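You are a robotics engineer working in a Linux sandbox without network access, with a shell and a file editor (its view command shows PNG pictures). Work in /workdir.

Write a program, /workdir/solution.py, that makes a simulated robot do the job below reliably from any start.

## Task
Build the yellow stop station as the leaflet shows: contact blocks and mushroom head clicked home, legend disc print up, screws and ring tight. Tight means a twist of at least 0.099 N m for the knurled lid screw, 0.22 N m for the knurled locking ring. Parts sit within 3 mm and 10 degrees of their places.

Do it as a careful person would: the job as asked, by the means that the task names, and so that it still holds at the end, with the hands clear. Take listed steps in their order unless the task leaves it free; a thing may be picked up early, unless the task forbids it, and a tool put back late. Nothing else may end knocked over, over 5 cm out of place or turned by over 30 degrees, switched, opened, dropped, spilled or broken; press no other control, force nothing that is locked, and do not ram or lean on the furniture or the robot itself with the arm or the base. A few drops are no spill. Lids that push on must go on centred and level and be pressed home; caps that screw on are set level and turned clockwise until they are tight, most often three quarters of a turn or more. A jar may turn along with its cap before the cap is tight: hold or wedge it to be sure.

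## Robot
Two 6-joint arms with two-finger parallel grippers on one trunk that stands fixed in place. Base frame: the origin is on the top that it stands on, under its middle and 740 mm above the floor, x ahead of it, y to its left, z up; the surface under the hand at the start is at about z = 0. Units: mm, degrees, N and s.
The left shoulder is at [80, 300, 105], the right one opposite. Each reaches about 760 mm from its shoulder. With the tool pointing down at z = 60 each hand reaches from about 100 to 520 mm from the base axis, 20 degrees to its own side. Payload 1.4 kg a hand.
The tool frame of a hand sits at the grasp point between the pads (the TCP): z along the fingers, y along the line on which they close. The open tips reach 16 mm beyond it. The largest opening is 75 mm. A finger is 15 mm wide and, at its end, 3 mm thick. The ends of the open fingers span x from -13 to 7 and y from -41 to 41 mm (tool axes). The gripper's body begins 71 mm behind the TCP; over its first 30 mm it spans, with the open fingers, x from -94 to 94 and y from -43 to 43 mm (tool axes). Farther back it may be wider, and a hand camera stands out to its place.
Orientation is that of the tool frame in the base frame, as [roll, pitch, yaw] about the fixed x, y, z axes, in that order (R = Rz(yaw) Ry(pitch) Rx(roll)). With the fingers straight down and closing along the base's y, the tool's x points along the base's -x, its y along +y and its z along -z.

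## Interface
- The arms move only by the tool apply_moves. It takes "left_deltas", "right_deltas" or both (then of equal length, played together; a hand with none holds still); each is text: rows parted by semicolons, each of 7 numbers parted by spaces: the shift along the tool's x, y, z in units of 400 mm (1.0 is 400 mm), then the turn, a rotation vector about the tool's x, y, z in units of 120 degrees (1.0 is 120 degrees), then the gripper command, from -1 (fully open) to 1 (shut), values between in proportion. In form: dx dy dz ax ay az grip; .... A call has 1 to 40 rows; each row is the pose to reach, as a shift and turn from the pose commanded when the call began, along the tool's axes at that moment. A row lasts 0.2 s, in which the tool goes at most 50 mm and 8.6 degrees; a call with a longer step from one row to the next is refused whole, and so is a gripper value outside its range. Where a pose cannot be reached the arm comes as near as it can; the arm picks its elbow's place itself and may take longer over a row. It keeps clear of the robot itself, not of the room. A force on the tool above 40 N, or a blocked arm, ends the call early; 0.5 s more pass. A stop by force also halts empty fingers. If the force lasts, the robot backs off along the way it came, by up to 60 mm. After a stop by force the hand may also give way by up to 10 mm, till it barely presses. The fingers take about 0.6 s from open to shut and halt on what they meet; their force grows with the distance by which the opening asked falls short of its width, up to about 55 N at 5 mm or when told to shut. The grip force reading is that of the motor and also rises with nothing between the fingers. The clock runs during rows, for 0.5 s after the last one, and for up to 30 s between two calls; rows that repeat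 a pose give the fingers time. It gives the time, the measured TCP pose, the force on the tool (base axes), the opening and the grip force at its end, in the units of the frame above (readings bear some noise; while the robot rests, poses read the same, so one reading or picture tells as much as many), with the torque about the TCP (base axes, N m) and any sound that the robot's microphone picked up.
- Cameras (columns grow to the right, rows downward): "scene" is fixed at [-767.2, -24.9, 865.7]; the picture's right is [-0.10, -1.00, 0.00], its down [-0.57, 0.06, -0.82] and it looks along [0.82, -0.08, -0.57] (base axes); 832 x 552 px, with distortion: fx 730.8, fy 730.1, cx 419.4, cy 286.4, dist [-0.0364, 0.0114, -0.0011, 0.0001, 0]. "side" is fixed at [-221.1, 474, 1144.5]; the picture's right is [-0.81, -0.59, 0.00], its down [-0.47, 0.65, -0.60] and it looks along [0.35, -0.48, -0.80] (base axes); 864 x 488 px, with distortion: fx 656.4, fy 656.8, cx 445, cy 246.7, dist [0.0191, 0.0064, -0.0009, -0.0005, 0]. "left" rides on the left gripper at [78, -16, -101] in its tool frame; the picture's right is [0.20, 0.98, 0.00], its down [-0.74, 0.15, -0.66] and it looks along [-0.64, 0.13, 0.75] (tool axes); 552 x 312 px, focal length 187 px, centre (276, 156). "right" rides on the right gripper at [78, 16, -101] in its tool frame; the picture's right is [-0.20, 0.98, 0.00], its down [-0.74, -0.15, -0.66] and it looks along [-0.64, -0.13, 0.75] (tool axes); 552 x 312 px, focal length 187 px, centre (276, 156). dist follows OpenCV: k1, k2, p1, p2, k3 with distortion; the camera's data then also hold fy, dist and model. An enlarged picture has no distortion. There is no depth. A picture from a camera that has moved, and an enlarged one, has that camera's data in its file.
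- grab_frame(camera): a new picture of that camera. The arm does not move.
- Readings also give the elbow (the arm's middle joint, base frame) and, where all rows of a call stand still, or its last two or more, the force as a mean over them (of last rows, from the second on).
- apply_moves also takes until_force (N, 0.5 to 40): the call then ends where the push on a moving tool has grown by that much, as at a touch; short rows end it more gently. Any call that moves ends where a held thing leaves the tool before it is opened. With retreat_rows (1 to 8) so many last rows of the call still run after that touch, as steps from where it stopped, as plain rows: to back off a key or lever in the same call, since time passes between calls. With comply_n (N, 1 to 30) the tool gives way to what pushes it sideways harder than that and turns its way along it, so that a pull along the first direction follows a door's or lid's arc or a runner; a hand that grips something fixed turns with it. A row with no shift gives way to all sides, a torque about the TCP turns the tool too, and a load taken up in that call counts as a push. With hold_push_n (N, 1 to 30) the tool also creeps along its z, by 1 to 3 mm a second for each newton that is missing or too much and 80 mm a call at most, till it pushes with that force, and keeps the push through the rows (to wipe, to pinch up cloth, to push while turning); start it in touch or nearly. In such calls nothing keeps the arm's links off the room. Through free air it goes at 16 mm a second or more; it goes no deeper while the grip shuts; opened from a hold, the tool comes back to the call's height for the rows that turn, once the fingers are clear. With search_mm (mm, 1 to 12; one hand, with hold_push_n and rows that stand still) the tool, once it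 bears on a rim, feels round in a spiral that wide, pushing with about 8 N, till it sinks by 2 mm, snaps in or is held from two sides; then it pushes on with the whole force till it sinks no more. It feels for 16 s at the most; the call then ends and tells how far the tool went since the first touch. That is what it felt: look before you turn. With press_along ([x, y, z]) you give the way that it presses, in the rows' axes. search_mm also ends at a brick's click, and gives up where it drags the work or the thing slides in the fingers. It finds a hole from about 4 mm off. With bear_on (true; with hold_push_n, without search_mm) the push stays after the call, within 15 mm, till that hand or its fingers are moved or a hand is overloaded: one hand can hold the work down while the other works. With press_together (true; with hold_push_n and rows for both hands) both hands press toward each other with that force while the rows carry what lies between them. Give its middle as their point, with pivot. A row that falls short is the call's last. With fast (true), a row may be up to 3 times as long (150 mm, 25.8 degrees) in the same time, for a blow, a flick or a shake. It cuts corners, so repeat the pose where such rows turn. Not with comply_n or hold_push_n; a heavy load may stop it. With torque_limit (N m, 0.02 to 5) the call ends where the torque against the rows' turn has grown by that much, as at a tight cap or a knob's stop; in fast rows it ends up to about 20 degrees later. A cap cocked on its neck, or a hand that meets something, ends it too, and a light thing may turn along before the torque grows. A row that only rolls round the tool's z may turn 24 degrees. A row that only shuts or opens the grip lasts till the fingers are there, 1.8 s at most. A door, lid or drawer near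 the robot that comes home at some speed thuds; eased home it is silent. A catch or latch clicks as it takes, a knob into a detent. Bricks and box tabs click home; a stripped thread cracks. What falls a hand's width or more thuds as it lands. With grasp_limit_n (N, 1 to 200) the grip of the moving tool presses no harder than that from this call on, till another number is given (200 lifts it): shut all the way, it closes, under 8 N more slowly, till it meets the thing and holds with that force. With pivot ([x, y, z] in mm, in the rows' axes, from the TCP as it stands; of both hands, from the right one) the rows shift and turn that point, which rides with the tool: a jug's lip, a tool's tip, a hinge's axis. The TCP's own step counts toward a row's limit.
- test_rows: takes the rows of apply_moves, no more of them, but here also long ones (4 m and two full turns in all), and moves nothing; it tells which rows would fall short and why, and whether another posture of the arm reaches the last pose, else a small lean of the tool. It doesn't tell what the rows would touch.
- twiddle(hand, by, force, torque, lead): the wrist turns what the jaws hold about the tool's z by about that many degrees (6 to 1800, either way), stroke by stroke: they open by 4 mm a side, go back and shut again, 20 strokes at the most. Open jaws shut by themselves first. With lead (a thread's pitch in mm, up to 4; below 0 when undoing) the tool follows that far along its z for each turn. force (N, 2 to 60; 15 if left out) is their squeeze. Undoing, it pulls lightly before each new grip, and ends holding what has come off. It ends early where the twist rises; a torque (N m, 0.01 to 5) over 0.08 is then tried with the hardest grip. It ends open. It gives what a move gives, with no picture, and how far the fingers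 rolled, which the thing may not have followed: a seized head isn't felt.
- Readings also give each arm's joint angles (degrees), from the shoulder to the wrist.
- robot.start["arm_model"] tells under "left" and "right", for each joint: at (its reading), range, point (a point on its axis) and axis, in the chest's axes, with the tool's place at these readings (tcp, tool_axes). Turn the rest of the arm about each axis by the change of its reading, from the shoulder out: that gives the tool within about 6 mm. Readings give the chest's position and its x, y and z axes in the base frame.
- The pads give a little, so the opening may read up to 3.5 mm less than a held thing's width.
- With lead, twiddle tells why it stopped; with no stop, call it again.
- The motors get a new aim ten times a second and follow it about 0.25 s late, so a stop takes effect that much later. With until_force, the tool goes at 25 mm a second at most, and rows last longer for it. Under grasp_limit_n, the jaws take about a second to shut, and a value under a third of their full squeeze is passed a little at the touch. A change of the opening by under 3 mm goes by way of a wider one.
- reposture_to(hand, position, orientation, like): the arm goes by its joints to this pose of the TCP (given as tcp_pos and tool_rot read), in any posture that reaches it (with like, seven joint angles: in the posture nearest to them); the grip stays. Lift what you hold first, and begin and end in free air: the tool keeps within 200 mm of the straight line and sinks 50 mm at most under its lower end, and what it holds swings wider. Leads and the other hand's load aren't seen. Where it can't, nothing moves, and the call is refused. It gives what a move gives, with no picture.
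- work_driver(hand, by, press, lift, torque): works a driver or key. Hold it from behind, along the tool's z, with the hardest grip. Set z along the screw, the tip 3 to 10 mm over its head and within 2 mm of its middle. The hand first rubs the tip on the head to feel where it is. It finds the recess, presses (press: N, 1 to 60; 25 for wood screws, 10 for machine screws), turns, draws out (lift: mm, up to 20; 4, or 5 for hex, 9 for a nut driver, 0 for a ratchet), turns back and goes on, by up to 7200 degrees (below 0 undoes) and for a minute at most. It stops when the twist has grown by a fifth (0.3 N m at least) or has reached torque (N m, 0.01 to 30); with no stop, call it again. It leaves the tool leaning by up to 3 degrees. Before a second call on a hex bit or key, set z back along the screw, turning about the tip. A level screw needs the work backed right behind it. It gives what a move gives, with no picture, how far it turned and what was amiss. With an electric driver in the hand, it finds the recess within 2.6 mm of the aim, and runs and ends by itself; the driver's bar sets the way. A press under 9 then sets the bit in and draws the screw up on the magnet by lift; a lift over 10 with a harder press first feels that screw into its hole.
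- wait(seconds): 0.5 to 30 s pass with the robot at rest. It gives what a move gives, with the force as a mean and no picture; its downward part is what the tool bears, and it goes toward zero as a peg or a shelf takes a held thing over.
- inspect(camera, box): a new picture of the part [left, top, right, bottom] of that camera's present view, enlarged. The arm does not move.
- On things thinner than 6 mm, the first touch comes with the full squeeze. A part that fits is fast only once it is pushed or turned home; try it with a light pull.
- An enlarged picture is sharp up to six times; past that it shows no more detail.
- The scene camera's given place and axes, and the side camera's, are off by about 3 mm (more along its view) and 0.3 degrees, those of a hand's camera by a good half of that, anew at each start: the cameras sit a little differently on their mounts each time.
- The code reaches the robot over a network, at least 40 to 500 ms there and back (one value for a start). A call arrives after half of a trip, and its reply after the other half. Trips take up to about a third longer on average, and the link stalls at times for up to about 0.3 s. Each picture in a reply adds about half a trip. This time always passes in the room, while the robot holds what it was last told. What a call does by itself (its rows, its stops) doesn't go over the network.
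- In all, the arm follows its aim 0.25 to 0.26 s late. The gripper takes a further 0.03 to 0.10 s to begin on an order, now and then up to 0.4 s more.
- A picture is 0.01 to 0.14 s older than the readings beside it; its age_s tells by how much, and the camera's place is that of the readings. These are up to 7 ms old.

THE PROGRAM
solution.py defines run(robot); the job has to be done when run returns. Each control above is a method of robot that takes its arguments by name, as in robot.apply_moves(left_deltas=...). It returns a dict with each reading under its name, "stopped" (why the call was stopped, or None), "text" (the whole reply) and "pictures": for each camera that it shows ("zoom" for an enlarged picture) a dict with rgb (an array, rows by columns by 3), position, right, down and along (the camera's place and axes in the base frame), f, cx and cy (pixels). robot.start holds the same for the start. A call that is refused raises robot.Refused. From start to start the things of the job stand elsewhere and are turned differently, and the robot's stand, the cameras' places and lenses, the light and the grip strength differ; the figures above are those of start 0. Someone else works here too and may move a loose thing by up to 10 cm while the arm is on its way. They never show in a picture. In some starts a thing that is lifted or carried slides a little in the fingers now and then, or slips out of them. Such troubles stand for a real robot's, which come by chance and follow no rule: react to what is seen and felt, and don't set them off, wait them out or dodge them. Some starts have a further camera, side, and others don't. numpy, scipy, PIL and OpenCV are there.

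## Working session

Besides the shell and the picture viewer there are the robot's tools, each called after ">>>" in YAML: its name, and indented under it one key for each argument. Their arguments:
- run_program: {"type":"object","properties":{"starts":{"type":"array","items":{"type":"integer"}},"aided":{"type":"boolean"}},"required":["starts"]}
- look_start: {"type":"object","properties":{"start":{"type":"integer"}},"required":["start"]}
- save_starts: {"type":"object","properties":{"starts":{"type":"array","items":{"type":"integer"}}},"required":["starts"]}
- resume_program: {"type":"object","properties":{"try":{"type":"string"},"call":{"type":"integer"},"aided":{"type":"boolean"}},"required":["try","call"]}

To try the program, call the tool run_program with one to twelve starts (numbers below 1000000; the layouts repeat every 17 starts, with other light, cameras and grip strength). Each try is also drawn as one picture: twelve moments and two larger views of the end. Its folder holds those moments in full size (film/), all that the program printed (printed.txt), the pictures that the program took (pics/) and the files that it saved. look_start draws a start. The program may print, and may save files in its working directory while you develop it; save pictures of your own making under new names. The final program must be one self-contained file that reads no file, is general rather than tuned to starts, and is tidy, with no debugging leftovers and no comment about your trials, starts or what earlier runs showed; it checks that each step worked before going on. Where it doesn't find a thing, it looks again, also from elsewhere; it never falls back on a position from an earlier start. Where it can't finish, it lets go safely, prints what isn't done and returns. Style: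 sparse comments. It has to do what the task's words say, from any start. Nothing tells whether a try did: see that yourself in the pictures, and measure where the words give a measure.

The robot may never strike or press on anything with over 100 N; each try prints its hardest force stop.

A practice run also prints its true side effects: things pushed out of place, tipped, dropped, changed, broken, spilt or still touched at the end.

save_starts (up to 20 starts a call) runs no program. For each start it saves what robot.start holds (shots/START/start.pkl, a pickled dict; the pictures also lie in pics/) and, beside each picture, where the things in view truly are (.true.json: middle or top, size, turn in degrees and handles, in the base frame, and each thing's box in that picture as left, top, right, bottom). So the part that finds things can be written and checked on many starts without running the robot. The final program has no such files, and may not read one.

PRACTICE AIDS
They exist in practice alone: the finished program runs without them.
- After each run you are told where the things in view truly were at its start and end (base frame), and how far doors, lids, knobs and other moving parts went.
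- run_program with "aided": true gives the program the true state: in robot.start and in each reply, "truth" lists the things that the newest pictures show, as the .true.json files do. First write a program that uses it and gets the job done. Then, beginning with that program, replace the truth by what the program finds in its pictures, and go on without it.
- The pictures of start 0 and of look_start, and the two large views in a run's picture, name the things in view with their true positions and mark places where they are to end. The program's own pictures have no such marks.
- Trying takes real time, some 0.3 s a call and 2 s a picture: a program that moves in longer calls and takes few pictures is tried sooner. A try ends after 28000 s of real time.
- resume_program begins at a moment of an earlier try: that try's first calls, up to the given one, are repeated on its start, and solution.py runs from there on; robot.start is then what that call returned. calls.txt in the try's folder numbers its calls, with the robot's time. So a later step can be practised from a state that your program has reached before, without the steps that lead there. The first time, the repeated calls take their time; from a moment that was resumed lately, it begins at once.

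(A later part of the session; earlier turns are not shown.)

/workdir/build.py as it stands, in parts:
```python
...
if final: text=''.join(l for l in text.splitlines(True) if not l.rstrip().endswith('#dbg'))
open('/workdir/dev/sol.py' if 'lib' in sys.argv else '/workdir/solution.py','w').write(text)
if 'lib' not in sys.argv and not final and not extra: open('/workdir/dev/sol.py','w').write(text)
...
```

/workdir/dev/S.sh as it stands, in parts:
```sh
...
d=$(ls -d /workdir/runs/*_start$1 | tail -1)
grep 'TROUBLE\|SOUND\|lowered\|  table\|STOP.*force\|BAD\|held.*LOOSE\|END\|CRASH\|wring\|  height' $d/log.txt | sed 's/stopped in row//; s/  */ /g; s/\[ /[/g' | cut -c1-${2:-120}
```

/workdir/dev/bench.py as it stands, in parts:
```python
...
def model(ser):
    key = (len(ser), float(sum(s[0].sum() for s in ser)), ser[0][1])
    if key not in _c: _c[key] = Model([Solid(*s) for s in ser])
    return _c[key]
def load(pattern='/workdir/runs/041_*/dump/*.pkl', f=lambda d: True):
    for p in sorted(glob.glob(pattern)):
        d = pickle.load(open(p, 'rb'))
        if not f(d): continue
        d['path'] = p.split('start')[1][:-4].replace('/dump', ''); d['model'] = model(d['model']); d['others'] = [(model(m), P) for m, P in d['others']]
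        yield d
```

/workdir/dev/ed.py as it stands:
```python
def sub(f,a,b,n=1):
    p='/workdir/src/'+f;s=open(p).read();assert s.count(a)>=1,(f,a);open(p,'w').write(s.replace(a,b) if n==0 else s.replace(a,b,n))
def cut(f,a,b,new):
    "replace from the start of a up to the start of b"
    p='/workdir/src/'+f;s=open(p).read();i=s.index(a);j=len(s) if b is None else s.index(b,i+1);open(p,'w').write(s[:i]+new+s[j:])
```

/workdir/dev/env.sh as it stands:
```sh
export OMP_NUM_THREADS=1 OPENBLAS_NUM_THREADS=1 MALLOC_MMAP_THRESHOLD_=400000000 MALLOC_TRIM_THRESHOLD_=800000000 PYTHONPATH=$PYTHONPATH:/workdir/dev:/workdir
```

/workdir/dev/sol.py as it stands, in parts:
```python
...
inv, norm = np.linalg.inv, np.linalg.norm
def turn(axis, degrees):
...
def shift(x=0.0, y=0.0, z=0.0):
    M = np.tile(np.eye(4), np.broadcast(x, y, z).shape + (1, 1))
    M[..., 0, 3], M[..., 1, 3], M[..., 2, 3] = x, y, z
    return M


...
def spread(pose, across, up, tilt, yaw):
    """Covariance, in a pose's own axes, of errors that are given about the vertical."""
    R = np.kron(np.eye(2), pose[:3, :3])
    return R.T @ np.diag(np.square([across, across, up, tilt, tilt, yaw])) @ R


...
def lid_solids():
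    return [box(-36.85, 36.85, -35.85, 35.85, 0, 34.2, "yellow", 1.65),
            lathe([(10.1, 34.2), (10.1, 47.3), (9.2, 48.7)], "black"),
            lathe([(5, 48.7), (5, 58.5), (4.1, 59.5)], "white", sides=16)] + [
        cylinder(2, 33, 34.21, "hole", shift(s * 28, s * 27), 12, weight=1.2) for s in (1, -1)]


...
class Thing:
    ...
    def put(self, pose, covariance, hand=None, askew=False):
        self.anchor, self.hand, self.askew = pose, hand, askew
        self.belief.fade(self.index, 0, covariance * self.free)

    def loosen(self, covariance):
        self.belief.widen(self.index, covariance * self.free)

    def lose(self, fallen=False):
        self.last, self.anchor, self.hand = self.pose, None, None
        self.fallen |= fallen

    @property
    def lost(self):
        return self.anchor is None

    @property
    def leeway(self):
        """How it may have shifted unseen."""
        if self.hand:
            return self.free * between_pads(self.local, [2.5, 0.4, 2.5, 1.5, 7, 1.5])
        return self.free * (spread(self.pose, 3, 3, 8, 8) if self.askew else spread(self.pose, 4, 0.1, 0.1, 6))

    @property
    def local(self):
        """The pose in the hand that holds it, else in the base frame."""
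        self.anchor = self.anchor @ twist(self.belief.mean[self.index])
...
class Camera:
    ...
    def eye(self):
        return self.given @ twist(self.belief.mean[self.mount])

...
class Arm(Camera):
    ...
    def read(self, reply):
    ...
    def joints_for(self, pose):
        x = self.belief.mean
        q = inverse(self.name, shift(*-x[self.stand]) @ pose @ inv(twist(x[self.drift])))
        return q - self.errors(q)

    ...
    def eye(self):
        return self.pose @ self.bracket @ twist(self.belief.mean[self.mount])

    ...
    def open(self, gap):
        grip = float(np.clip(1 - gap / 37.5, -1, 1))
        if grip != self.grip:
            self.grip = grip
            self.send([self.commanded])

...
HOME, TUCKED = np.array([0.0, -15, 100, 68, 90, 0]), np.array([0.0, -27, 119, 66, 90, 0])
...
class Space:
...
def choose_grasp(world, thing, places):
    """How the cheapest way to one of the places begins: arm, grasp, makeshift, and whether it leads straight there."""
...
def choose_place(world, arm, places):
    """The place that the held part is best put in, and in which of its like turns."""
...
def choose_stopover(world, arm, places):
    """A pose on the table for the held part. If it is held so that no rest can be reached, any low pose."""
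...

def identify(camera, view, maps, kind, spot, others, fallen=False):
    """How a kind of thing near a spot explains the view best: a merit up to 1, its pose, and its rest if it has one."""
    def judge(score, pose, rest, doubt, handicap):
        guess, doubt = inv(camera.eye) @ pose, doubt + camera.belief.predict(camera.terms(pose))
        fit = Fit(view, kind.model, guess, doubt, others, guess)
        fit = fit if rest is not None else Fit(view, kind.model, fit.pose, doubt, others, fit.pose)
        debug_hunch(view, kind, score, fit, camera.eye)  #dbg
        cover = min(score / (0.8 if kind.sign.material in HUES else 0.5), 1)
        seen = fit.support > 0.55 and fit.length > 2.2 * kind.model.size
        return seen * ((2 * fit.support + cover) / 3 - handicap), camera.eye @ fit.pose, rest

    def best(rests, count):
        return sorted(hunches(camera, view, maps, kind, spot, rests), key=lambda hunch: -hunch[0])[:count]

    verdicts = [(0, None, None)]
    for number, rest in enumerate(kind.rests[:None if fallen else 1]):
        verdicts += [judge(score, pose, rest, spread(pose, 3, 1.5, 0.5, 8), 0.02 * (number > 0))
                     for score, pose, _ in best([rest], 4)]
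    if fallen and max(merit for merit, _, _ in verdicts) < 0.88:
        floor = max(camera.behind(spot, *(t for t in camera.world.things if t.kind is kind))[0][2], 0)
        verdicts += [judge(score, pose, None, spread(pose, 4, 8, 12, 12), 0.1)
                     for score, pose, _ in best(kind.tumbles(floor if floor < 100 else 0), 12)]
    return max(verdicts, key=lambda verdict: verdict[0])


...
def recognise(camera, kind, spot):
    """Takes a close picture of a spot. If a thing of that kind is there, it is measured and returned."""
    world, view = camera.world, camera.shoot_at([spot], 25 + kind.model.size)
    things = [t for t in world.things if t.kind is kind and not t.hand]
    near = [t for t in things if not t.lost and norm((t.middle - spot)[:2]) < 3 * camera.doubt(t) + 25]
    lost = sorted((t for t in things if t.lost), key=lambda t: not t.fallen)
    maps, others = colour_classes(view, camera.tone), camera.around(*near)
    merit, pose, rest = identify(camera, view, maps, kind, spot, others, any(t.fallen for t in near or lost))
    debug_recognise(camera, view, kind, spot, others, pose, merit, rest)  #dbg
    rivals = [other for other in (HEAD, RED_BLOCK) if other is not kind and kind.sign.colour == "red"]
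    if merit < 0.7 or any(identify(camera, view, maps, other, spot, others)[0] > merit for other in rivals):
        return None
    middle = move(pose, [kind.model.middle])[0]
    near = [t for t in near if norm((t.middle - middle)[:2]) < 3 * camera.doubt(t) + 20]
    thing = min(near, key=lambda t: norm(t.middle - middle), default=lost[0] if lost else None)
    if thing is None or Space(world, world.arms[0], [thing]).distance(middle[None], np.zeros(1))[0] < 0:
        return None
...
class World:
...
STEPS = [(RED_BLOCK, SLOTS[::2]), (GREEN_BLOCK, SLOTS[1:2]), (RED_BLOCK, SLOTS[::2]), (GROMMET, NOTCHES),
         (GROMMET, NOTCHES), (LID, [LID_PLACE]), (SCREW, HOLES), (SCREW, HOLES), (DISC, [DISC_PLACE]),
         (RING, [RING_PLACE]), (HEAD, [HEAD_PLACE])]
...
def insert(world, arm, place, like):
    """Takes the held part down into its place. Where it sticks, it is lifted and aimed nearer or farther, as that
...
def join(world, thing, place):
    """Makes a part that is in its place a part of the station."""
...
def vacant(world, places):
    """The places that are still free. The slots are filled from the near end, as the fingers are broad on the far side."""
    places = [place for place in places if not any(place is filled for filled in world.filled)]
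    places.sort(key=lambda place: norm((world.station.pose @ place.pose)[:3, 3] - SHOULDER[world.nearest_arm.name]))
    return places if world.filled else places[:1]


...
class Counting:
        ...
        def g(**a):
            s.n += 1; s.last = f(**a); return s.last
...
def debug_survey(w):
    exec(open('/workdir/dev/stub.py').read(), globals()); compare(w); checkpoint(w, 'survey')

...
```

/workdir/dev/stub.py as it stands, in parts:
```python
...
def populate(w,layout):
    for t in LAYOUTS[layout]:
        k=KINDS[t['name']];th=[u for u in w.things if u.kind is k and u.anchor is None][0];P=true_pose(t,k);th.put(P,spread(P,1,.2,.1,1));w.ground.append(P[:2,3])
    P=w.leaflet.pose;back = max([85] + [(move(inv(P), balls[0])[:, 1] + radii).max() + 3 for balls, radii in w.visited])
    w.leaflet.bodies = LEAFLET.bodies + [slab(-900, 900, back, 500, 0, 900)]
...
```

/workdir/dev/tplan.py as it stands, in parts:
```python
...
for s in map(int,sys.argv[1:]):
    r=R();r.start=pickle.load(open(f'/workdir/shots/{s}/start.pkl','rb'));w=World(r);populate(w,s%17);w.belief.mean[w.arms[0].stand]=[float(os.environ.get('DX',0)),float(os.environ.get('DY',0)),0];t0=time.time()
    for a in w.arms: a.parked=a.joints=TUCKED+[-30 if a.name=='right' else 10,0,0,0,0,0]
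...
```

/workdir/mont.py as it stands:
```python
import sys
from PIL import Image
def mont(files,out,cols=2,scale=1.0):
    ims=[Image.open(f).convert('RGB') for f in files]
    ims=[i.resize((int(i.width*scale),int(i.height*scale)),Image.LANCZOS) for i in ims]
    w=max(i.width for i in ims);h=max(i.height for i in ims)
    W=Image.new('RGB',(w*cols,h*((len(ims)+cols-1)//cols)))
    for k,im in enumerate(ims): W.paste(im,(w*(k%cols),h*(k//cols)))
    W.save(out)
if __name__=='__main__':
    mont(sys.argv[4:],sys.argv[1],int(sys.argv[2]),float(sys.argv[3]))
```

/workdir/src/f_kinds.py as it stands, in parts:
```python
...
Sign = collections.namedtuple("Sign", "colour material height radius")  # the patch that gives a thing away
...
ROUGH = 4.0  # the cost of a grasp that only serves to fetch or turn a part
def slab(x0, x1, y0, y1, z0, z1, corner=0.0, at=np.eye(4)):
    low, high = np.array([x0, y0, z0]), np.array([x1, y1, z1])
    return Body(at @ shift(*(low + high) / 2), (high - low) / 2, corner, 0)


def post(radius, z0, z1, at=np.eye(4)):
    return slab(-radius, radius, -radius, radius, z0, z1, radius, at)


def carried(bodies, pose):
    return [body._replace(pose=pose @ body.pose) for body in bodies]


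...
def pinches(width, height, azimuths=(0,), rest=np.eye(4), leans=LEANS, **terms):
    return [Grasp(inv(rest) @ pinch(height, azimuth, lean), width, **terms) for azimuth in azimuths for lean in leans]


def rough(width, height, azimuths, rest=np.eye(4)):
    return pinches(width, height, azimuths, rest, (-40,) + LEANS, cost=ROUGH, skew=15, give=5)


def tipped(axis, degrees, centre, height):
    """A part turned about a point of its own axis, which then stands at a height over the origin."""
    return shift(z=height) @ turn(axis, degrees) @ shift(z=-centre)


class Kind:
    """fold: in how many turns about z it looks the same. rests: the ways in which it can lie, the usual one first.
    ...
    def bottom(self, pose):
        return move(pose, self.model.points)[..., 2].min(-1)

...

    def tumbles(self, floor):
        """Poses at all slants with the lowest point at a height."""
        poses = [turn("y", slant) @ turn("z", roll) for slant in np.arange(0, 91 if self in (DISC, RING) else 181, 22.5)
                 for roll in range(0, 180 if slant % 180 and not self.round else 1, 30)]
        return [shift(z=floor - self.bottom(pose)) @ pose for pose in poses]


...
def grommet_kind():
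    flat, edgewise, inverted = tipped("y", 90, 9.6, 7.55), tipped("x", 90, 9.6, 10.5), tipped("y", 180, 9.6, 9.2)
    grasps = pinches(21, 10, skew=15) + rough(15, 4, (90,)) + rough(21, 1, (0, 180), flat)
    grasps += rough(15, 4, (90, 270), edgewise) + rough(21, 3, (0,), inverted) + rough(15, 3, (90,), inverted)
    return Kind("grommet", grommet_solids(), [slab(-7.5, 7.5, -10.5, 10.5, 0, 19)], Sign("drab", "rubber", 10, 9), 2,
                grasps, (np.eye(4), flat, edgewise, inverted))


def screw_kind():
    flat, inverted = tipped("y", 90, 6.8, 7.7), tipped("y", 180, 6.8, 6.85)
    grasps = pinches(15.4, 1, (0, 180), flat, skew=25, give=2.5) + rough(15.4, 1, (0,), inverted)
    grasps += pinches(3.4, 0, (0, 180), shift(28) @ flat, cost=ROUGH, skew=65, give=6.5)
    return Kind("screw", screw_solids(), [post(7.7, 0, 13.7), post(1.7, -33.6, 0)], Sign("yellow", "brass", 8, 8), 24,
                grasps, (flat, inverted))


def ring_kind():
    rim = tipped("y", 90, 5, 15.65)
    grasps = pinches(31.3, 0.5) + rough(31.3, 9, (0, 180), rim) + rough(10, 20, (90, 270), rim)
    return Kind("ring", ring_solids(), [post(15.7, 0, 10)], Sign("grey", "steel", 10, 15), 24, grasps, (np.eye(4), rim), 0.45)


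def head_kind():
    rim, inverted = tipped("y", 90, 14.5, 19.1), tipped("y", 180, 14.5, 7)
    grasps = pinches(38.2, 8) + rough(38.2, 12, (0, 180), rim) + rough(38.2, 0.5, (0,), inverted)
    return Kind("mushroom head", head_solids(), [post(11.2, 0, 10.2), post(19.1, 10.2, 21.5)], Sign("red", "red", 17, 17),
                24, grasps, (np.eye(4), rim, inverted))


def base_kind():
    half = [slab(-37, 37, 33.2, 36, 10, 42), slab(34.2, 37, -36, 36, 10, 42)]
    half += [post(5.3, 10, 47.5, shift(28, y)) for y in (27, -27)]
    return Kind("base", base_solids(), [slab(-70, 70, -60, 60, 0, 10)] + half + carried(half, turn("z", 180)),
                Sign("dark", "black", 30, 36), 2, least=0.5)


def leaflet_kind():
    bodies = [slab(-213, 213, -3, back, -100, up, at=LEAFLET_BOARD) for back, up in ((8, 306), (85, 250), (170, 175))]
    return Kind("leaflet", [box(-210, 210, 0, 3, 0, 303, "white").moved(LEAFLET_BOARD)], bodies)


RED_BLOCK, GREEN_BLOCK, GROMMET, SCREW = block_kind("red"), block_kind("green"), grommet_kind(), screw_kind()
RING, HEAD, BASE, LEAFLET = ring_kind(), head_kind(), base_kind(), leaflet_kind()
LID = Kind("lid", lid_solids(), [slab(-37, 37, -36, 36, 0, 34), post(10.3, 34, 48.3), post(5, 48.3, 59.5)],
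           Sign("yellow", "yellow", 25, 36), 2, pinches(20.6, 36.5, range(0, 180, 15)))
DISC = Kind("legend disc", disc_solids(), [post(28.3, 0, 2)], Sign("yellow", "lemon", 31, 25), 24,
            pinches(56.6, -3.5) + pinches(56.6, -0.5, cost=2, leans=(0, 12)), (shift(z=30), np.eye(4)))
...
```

```bash
cd /workdir && . dev/env.sh; for s in 3008 3013 3012; do grep -A7 "DROP lid\|DROP grommet" runs/050_start$s/log.txt | sed 's/  */ /g; s/\[ /[/g' | cut -c1-150; done; grep -A3 "DROP lid" runs/050_start3007/log.txt | cut -c1-150; grep -A22 "DROP red" runs/050_start3011/log.txt | sed 's/  */ /g; s/\[ /[/g' | cut -c1-150; ls runs/050_start3008/film | tail -3
```

```text
DROP lid [376.2 -198.53 126.12] 23 30
TROUBLE the lid slipped out of the fingers t=320
 rec right lid [462. -306. 25.] merit 0.86 [453.21 -315.42 49.59] up [0.01 0.61 -0.79] ASKEW
 fit098 right lid ok s=0.95 z=0.0 len=353 [-0. -0. 0. -0. 0. -0.] 
 rec right ring [675. -162. 10.] merit 0.00
 rec right ring [690. -279. 10.] merit 0.00
 rec right ring [489. -363. 10.] merit 0.00
TROUBLE no grasp brings the lid to its place t=321
DROP lid [320.13 -152.28 124.19] 8 12
TROUBLE the lid slipped out of the fingers t=501
 rec right ring [537. -453. 10.] merit 0.90 [536.53 -448.75 -0.38] up [-0. 0. 1.] 
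 fit119 right ring ok s=0.85 z=1.2 len=108 [0.64 1.9 -1.22 0.14 0.08 0.18] 
 rec scene lid [210. -231. 25.] merit 0.00
 rec side lid [201. -255. 25.] merit 0.83 [185.92 -239.94 53.64] up [0.01 0.6 -0.8 ] ASKEW
 fit120 side lid ok s=0.89 z=0.0 len=306 [0.22 0.03 -0.52 0.02 -0.06 -0.01] 
TROUBLE no grasp brings the lid to its place t=502
DROP grommet [410.32 -182.47 81.02] 11 15
TROUBLE the grommet slipped out of the fingers t=402
 rec right grommet [459. -96. 10.] merit 0.85 [472.98 -82.7 7.95] up [-1. -0. -0.] 
 fit081 right grommet ok s=0.81 z=0.0 len=108 [0. 0. -0.49 0.07 -0. -0. ] 
TROUBLE no grasp brings the grommet to its place t=403
TROUBLE no grasp brings the grommet to its place t=403
TROUBLE no grasp brings the grommet to its place t=403
TROUBLE no grasp brings the grommet to its place t=403
DROP lid [ 407.29 -339.28  105.67] 6 15
TROUBLE the lid slipped out of the fingers t=307
    rec right lid [ 399. -345.   25.] merit 0.95 [ 402.28 -340.75   -0.1 ] up [0. 0. 1.] 
  fit105 right lid ok s=0.91 z=0.5 len=452 [-0.01 -0.04 -0.07  0.09 -0.08  0.01]  
DROP red block [287.7 -124.91 101.37] 10 18
TROUBLE the red block slipped out of the fingers t=207
 rec right red block [276. -171. 22.] merit 0.85 [255.36 -187.63 12.13] up [-0.98 -0.17 0.1 ] ASKEW
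 fit058 right red block ok s=0.77 z=0.5 len=174 [-0.37 -0.36 0.04 0.39 1.28 -7. ] 
 rec right screw [234. -129. 8.] merit 0.00
 rec right ring [618. -462. 10.] merit 0.89 [618.32 -456.11 -0.02] up [-0. 0. 1.] 
 fit059 right ring ok s=0.83 z=0.4 len=113 [-0.28 -0.84 0.18 -0.01 0.01 -0.08] 
 plan red block [255.65 -187.7 12.43] right total 23.9 via table lean -5 w 43 4.0 None tilt -0.08 up [-0.95 -0.29 0.08] askew
 rec right red block [272.54 -174.5 14.15] merit 0.83 [287.69 -163.08 13.46] up [-0.96 0.28 -0.08] ASKEW
 fit060 right red block ok s=0.89 z=0.0 len=167 [-0.06 0.05 0.01 -0.01 -0.01 0.03] 
TROUBLE the red block has been moved t=232
 rec right screw [234. -129. 8.] merit 0.88 [232.02 -134.49 7.82] up [-1. 0. 0.] 
 fit061 right screw ok LOOSE s=0.92 z=2.7 len=118 [-1.14 12.84 -0.9 -0.03 -0.09 0.45] 
 rec right grommet [288. -96. 10.] merit 0.00
 rec right grommet [102. -216. 10.] merit 0.00
 rec right grommet [114. -288. 10.] merit 0.00
 rec right ring [327. -150. 10.] merit 0.00
 rec right ring [372. -171. 10.] merit 0.00
 rec right ring [276. -243. 10.] merit 0.00
 rec scene screw [234. -129. 8.] merit 0.88 [231.48 -133.45 7.73] up [-1. -0. 0.] 
 fit062 scene screw ok s=0.89 z=2.4 len=121 [-0.05 5.49 0.94 -0.2 -0.01 -0. ] 
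 plan red block [287.6 -163.07 13.5 ] right total 25.3 via table lean 38 w 43 4.0 None tilt 0.08 up [-0.96 0.28 -0.08] askew
 rec right red block [270.86 -176.46 11.86] merit 0.83 [256.72 -187.78 11.17] up [0.95 0.3 0.1 ] ASKEW
09_238s.png
10_299s.png
11_350s.png
```

```bash
cd /workdir && . dev/env.sh; python3 mont.py /tmp/m.png 3 1 runs/050_start3008/fits/098.jpg runs/050_start3013/fits/120.jpg runs/050_start3012/fits/081.jpg runs/050_start3011/fits/058.jpg runs/050_start3011/fits/060.jpg; python3 -c "
from PIL import Image; im=Image.open('/tmp/m.png'); print(im.size); im.resize((im.width*2//3,im.height*2//3)).save('/tmp/m.png')"
```

```text
(2592, 972)
```

View /tmp/m.png

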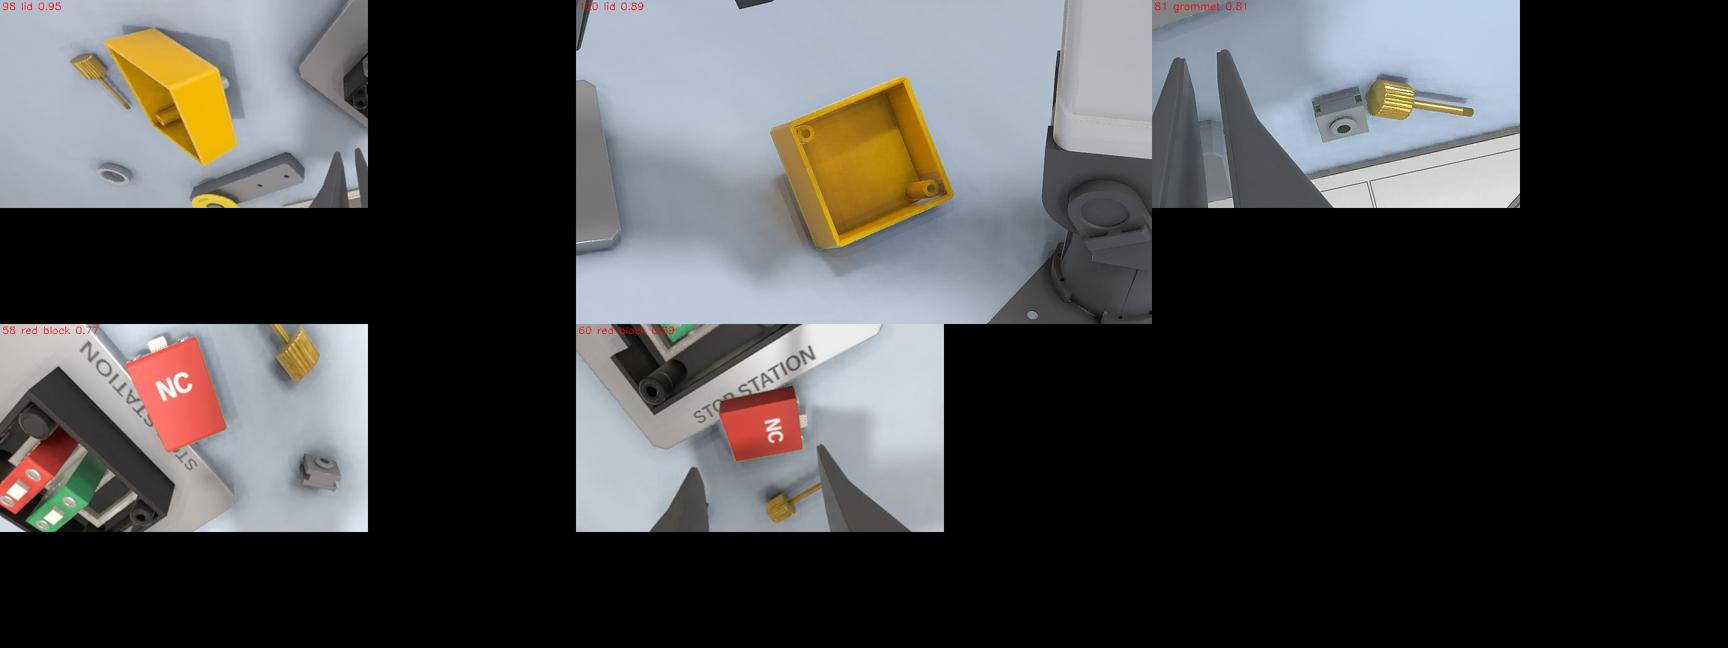

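```bash
cd /workdir && . dev/env.sh && python3 - <<'E'
import sys; sys.path.insert(0,'dev')
from ed import *
sub('f_kinds.py','''def screw_kind():''','''def lid_kind():
    sides = tipped("y", 90, 17, 36.85), tipped("x", 90, 17, 35.85)
    propped = tipped("y", 142.3, 34.2, 22.5), tipped("x", 141.5, 34.2, 22.3)
    grasps = pinches(20.6, 36.5, range(0, 180, 15))
    for side, (azimuth, wall), s in zip(sides * 2, ((0, 34.45), (90, 35.45)) * 2, (1, 1, -1, -1)):
        rim = shift(-5, s * wall) @ turn("z", azimuth) @ turn("y", 180)
        grasps += pinches(2.8, -11, (0,), rim, (0, 12, 25, 37, 50, 62), cost=ROUGH, skew=15)
    for azimuth in (0, 90):
        collar = shift(-42) @ turn("y", 90) @ turn("z", azimuth)
        grasps += pinches(20.6, -6, (0,), collar, (-30, -20, -10), cost=ROUGH, skew=15)
    walls = [slab(-37, 37, 33, 36, 0, 31), slab(34, 37, -36, 36, 0, 31)]
    bodies = walls + carried(walls, turn("z", 180)) + [slab(-37, 37, -36, 36, 31, 34), post(10.3, 34, 48.3), post(5, 48.3, 59.5)]
    return Kind("lid", lid_solids(), bodies, Sign("yellow", "yellow", 25, 36), 2, grasps, (np.eye(4), *sides, *propped))


def screw_kind():''')
sub('f_kinds.py','''    for side, (azimuth, wall), s in zip(sides * 2, ((0, 34.45), (90, 35.45)) * 2, (1, 1, -1, -1)):
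        rim = shift(-5, s * wall) @ turn("z", azimuth) @ turn("y", 180)
        grasps += pinches(2.8, -11, (0,), rim, (0, 12, 25, 37, 50, 62), cost=ROUGH, skew=15)
    for azimuth in (0, 90):
''','''    for azimuth, wall in ((0, 34.45), (90, 35.45)):
        for y in (wall, -wall):
            rim = shift(-5, y) @ turn("z", azimuth) @ turn("y", 180)
            grasps += pinches(2.8, -11, (0,), rim, (0, 12, 25, 37, 50, 62), cost=ROUGH, skew=15)
''')
cut('f_kinds.py','RING, HEAD, BASE, LEAFLET =','DISC = Kind(','LID, RING, HEAD, BASE, LEAFLET = lid_kind(), ring_kind(), head_kind(), base_kind(), leaflet_kind()\n')
sub('f_kinds.py','''rough(15, 4, (90,)) + rough(21, 1, (0, 180), flat)
''','''rough(15, 4, (90,)) + rough(21, 1, (0, 180), flat)
    grasps += rough(18.8, 1, (90, 270), flat) + rough(18.8, 4, (0, 180), edgewise)
''')
sub('h_search.py','''def identify(camera, view, maps, kind, spot, others, fallen=False):
    """How a kind of thing near a spot explains the view best: a merit up to 1, its pose, and its rest if it has one."""
''','''def identify(camera, view, maps, kind, spot, others, fallen=False, hints=()):
    """How a kind of thing near a spot explains the view best: a merit up to 1, its pose, and its rest if it has one.
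    hints are slanted poses that other views have suggested."""
''')
sub('h_search.py','''        verdicts += [judge(score, pose, None, spread(pose, 4, 8, 12, 12), 0.1)
                     for score, pose, _ in best(kind.tumbles(floor if floor < 100 else 0), 12)]
''','''        slanted = best(kind.tumbles(floor if floor < 100 else 0), 12)
        verdicts += [judge(score, pose, None, spread(pose, 4, 8, 12, 12), 0.1) for score, pose, _ in slanted]
        _, pose, rest = max(verdicts, key=lambda verdict: verdict[0])
        if slanted and pose is not None:
            flips = [pose @ flip for flip in kind.flips] if rest is None else []
            verdicts += [judge(slanted[0][0], pose, None, spread(pose, 4, 6, 10, 10), handicap)
                         for poses, handicap in ((flips, 0.1), (hints, 0.07)) for pose in poses]
''')
sub('h_search.py','''    merit, pose, rest = identify(camera, view, maps, kind, spot, others, any(t.fallen for t in near or lost))
''','''    merit, pose, rest = identify(camera, view, maps, kind, spot, others, any(t.fallen for t in near or lost),
                                 [t.pose for t in near if t.askew])
''')
sub('f_kinds.py','''    def tumbles(self, floor):''','''    @property
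    def flips(self):
        """Turns end over end, which leave the outline much the same."""
        middle = shift(*self.model.middle)
        return [middle @ turn(axis, 180) @ inv(middle) for axis in ("" if self in (DISC, RING) else "xy")]

    def tumbles(self, floor):''')
E
python3 build.py lib; cat > dev/tlid.py <<'E'
exec(open('/workdir/dev/sol.py').read());exec(open('/workdir/dev/stub.py').read())
import sys
class R: pass
s=int(sys.argv[1]); name=sys.argv[2]; rng=np.random.default_rng(1)
print([round(LID.bottom(r),2) for r in LID.rests])
for trial in range(int(sys.argv[3])):
    r=R();r.start=pickle.load(open(f'/workdir/shots/{s}/start.pkl','rb'));w=World(r);populate(w,s%17);t0=time.time()
    for a in w.arms: a.parked=a.joints=TUCKED+[-30 if a.name=='right' else 10,0,0,0,0,0]; a.met=True
    for kind,places in STEPS:
        th=min([t for t in w.things if t.kind is kind],key=lambda t:norm(t.middle-w.station.middle));places=vacant(w,places)
        if kind.name.startswith(name): break
        join(w,th,places[0])
    ri=1+trial%(len(kind.rests)-1); yaw=rng.uniform(0,360); th.fallen=True
    th.put(shift(*th.pose[:2,3])@turn('z',yaw)@kind.rests[ri],np.eye(6)); o='rest %d yaw %.0f:'%(ri,yaw); pl=None
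    for k in range(7):
        try:
            L=[];log=lambda *a:L.append(a);arm,g,sk,direct=choose_grasp(w,th,places)
            P=th.pose;arm.joints,q0=arm.joints_for(P@g.pose),arm.joints;th.put(inv(arm.pose)@P,np.eye(6),arm);arm.load=th;arm.gap=g.width;arm.chances=3*direct
            pl,M=choose_place(w,arm,places) if direct else (None,None)
            if not pl: M=choose_stopover(w,arm,places)
        except Trouble as e: o+=' FAIL@'+str(th.pose[:2,3])+str(e);arm.load=None;break
        finally: arm.load=None;arm.joints=q0
        o+=' %s%s/%s w%.0f'%(arm.name[0],L[0][4][6:],L[0][6][5:],g.width)+('>%s'%L[1][2] if pl else '>up%.1f'%M[2,2])
        if pl: break
        th.put(shift(z=-kind.bottom(M))@M,np.eye(6))
    print(o,'%.0fs'%(time.time()-t0),flush=True)
E
python3 dev/tlid.py 4 lid 8
```

```text
2275 lines
[np.float64(0.0), np.float64(0.0), np.float64(0.0), np.float64(-0.06), np.float64(-0.09)]
rest 1 yaw 184: r24.6/-28 w3>up0.0 l11.0/55 w21>up1.0 r3.8/12 w21>3.8 55s
rest 2 yaw 342: r11.7/-50 w21>up1.0 r3.8/12 w21>3.8 29s
rest 3 yaw 52: r32.7/38 w3>up-0.8 l21.6/24 w3>up0.0 r11.4/55 w21>up1.0 r3.8/12 w21>3.8 88s
rest 4 yaw 342: r21.6/23 w3>up0.0 l11.0/55 w21>up1.0 r3.8/12 w21>3.7 58s
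rest 1 yaw 112: l11.5/55 w21>up1.0 r3.8/12 w21>3.8 28s
rest 2 yaw 152: l11.9/55 w21>up1.0 r3.8/12 w21>3.7 29s
rest 3 yaw 298: r22.1/24 w3>up0.0 l11.0/55 w21>up1.0 r3.8/12 w21>3.8 55s
rest 4 yaw 147: r32.4/39 w3>up-0.8 l21.6/23 w3>up0.0 r11.4/55 w21>up1.0 r3.8/12 w21>3.7 87s
```

```bash
cd /workdir && ls && wc -l src/*.py
```

```text
build.py
dev
mont.py
old
pics
runs
shots
show.py
solution.py
src
start0
## Full program (src a..k), run() in k_job.py has #dbg scaffolding (final must restore `world = World(robot)`, `insist(world, survey)`). dev/noside file => even starts drop the side cam
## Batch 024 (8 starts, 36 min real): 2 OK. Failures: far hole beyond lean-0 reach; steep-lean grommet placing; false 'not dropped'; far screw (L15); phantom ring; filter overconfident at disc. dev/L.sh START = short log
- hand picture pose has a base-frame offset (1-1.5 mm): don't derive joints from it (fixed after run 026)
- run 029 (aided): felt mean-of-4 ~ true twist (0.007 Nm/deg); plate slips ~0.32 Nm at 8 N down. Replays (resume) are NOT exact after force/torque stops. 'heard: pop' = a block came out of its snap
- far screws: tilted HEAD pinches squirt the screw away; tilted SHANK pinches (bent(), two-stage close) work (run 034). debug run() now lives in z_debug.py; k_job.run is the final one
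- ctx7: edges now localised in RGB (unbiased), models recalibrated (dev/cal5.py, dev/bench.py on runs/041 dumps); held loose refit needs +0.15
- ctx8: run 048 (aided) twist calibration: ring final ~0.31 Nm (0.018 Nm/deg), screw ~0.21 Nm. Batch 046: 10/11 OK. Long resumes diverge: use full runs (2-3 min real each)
   108 src/a_geometry.py
   145 src/b_shapes.py
   170 src/c_vision.py
   197 src/d_world.py
   215 src/e_arm.py
   151 src/f_kinds.py
   258 src/g_planning.py
   247 src/h_search.py
   177 src/i_survey.py
   177 src/j_handling.py
   294 src/k_job.py
   114 src/z_debug.py
  2253 total
```

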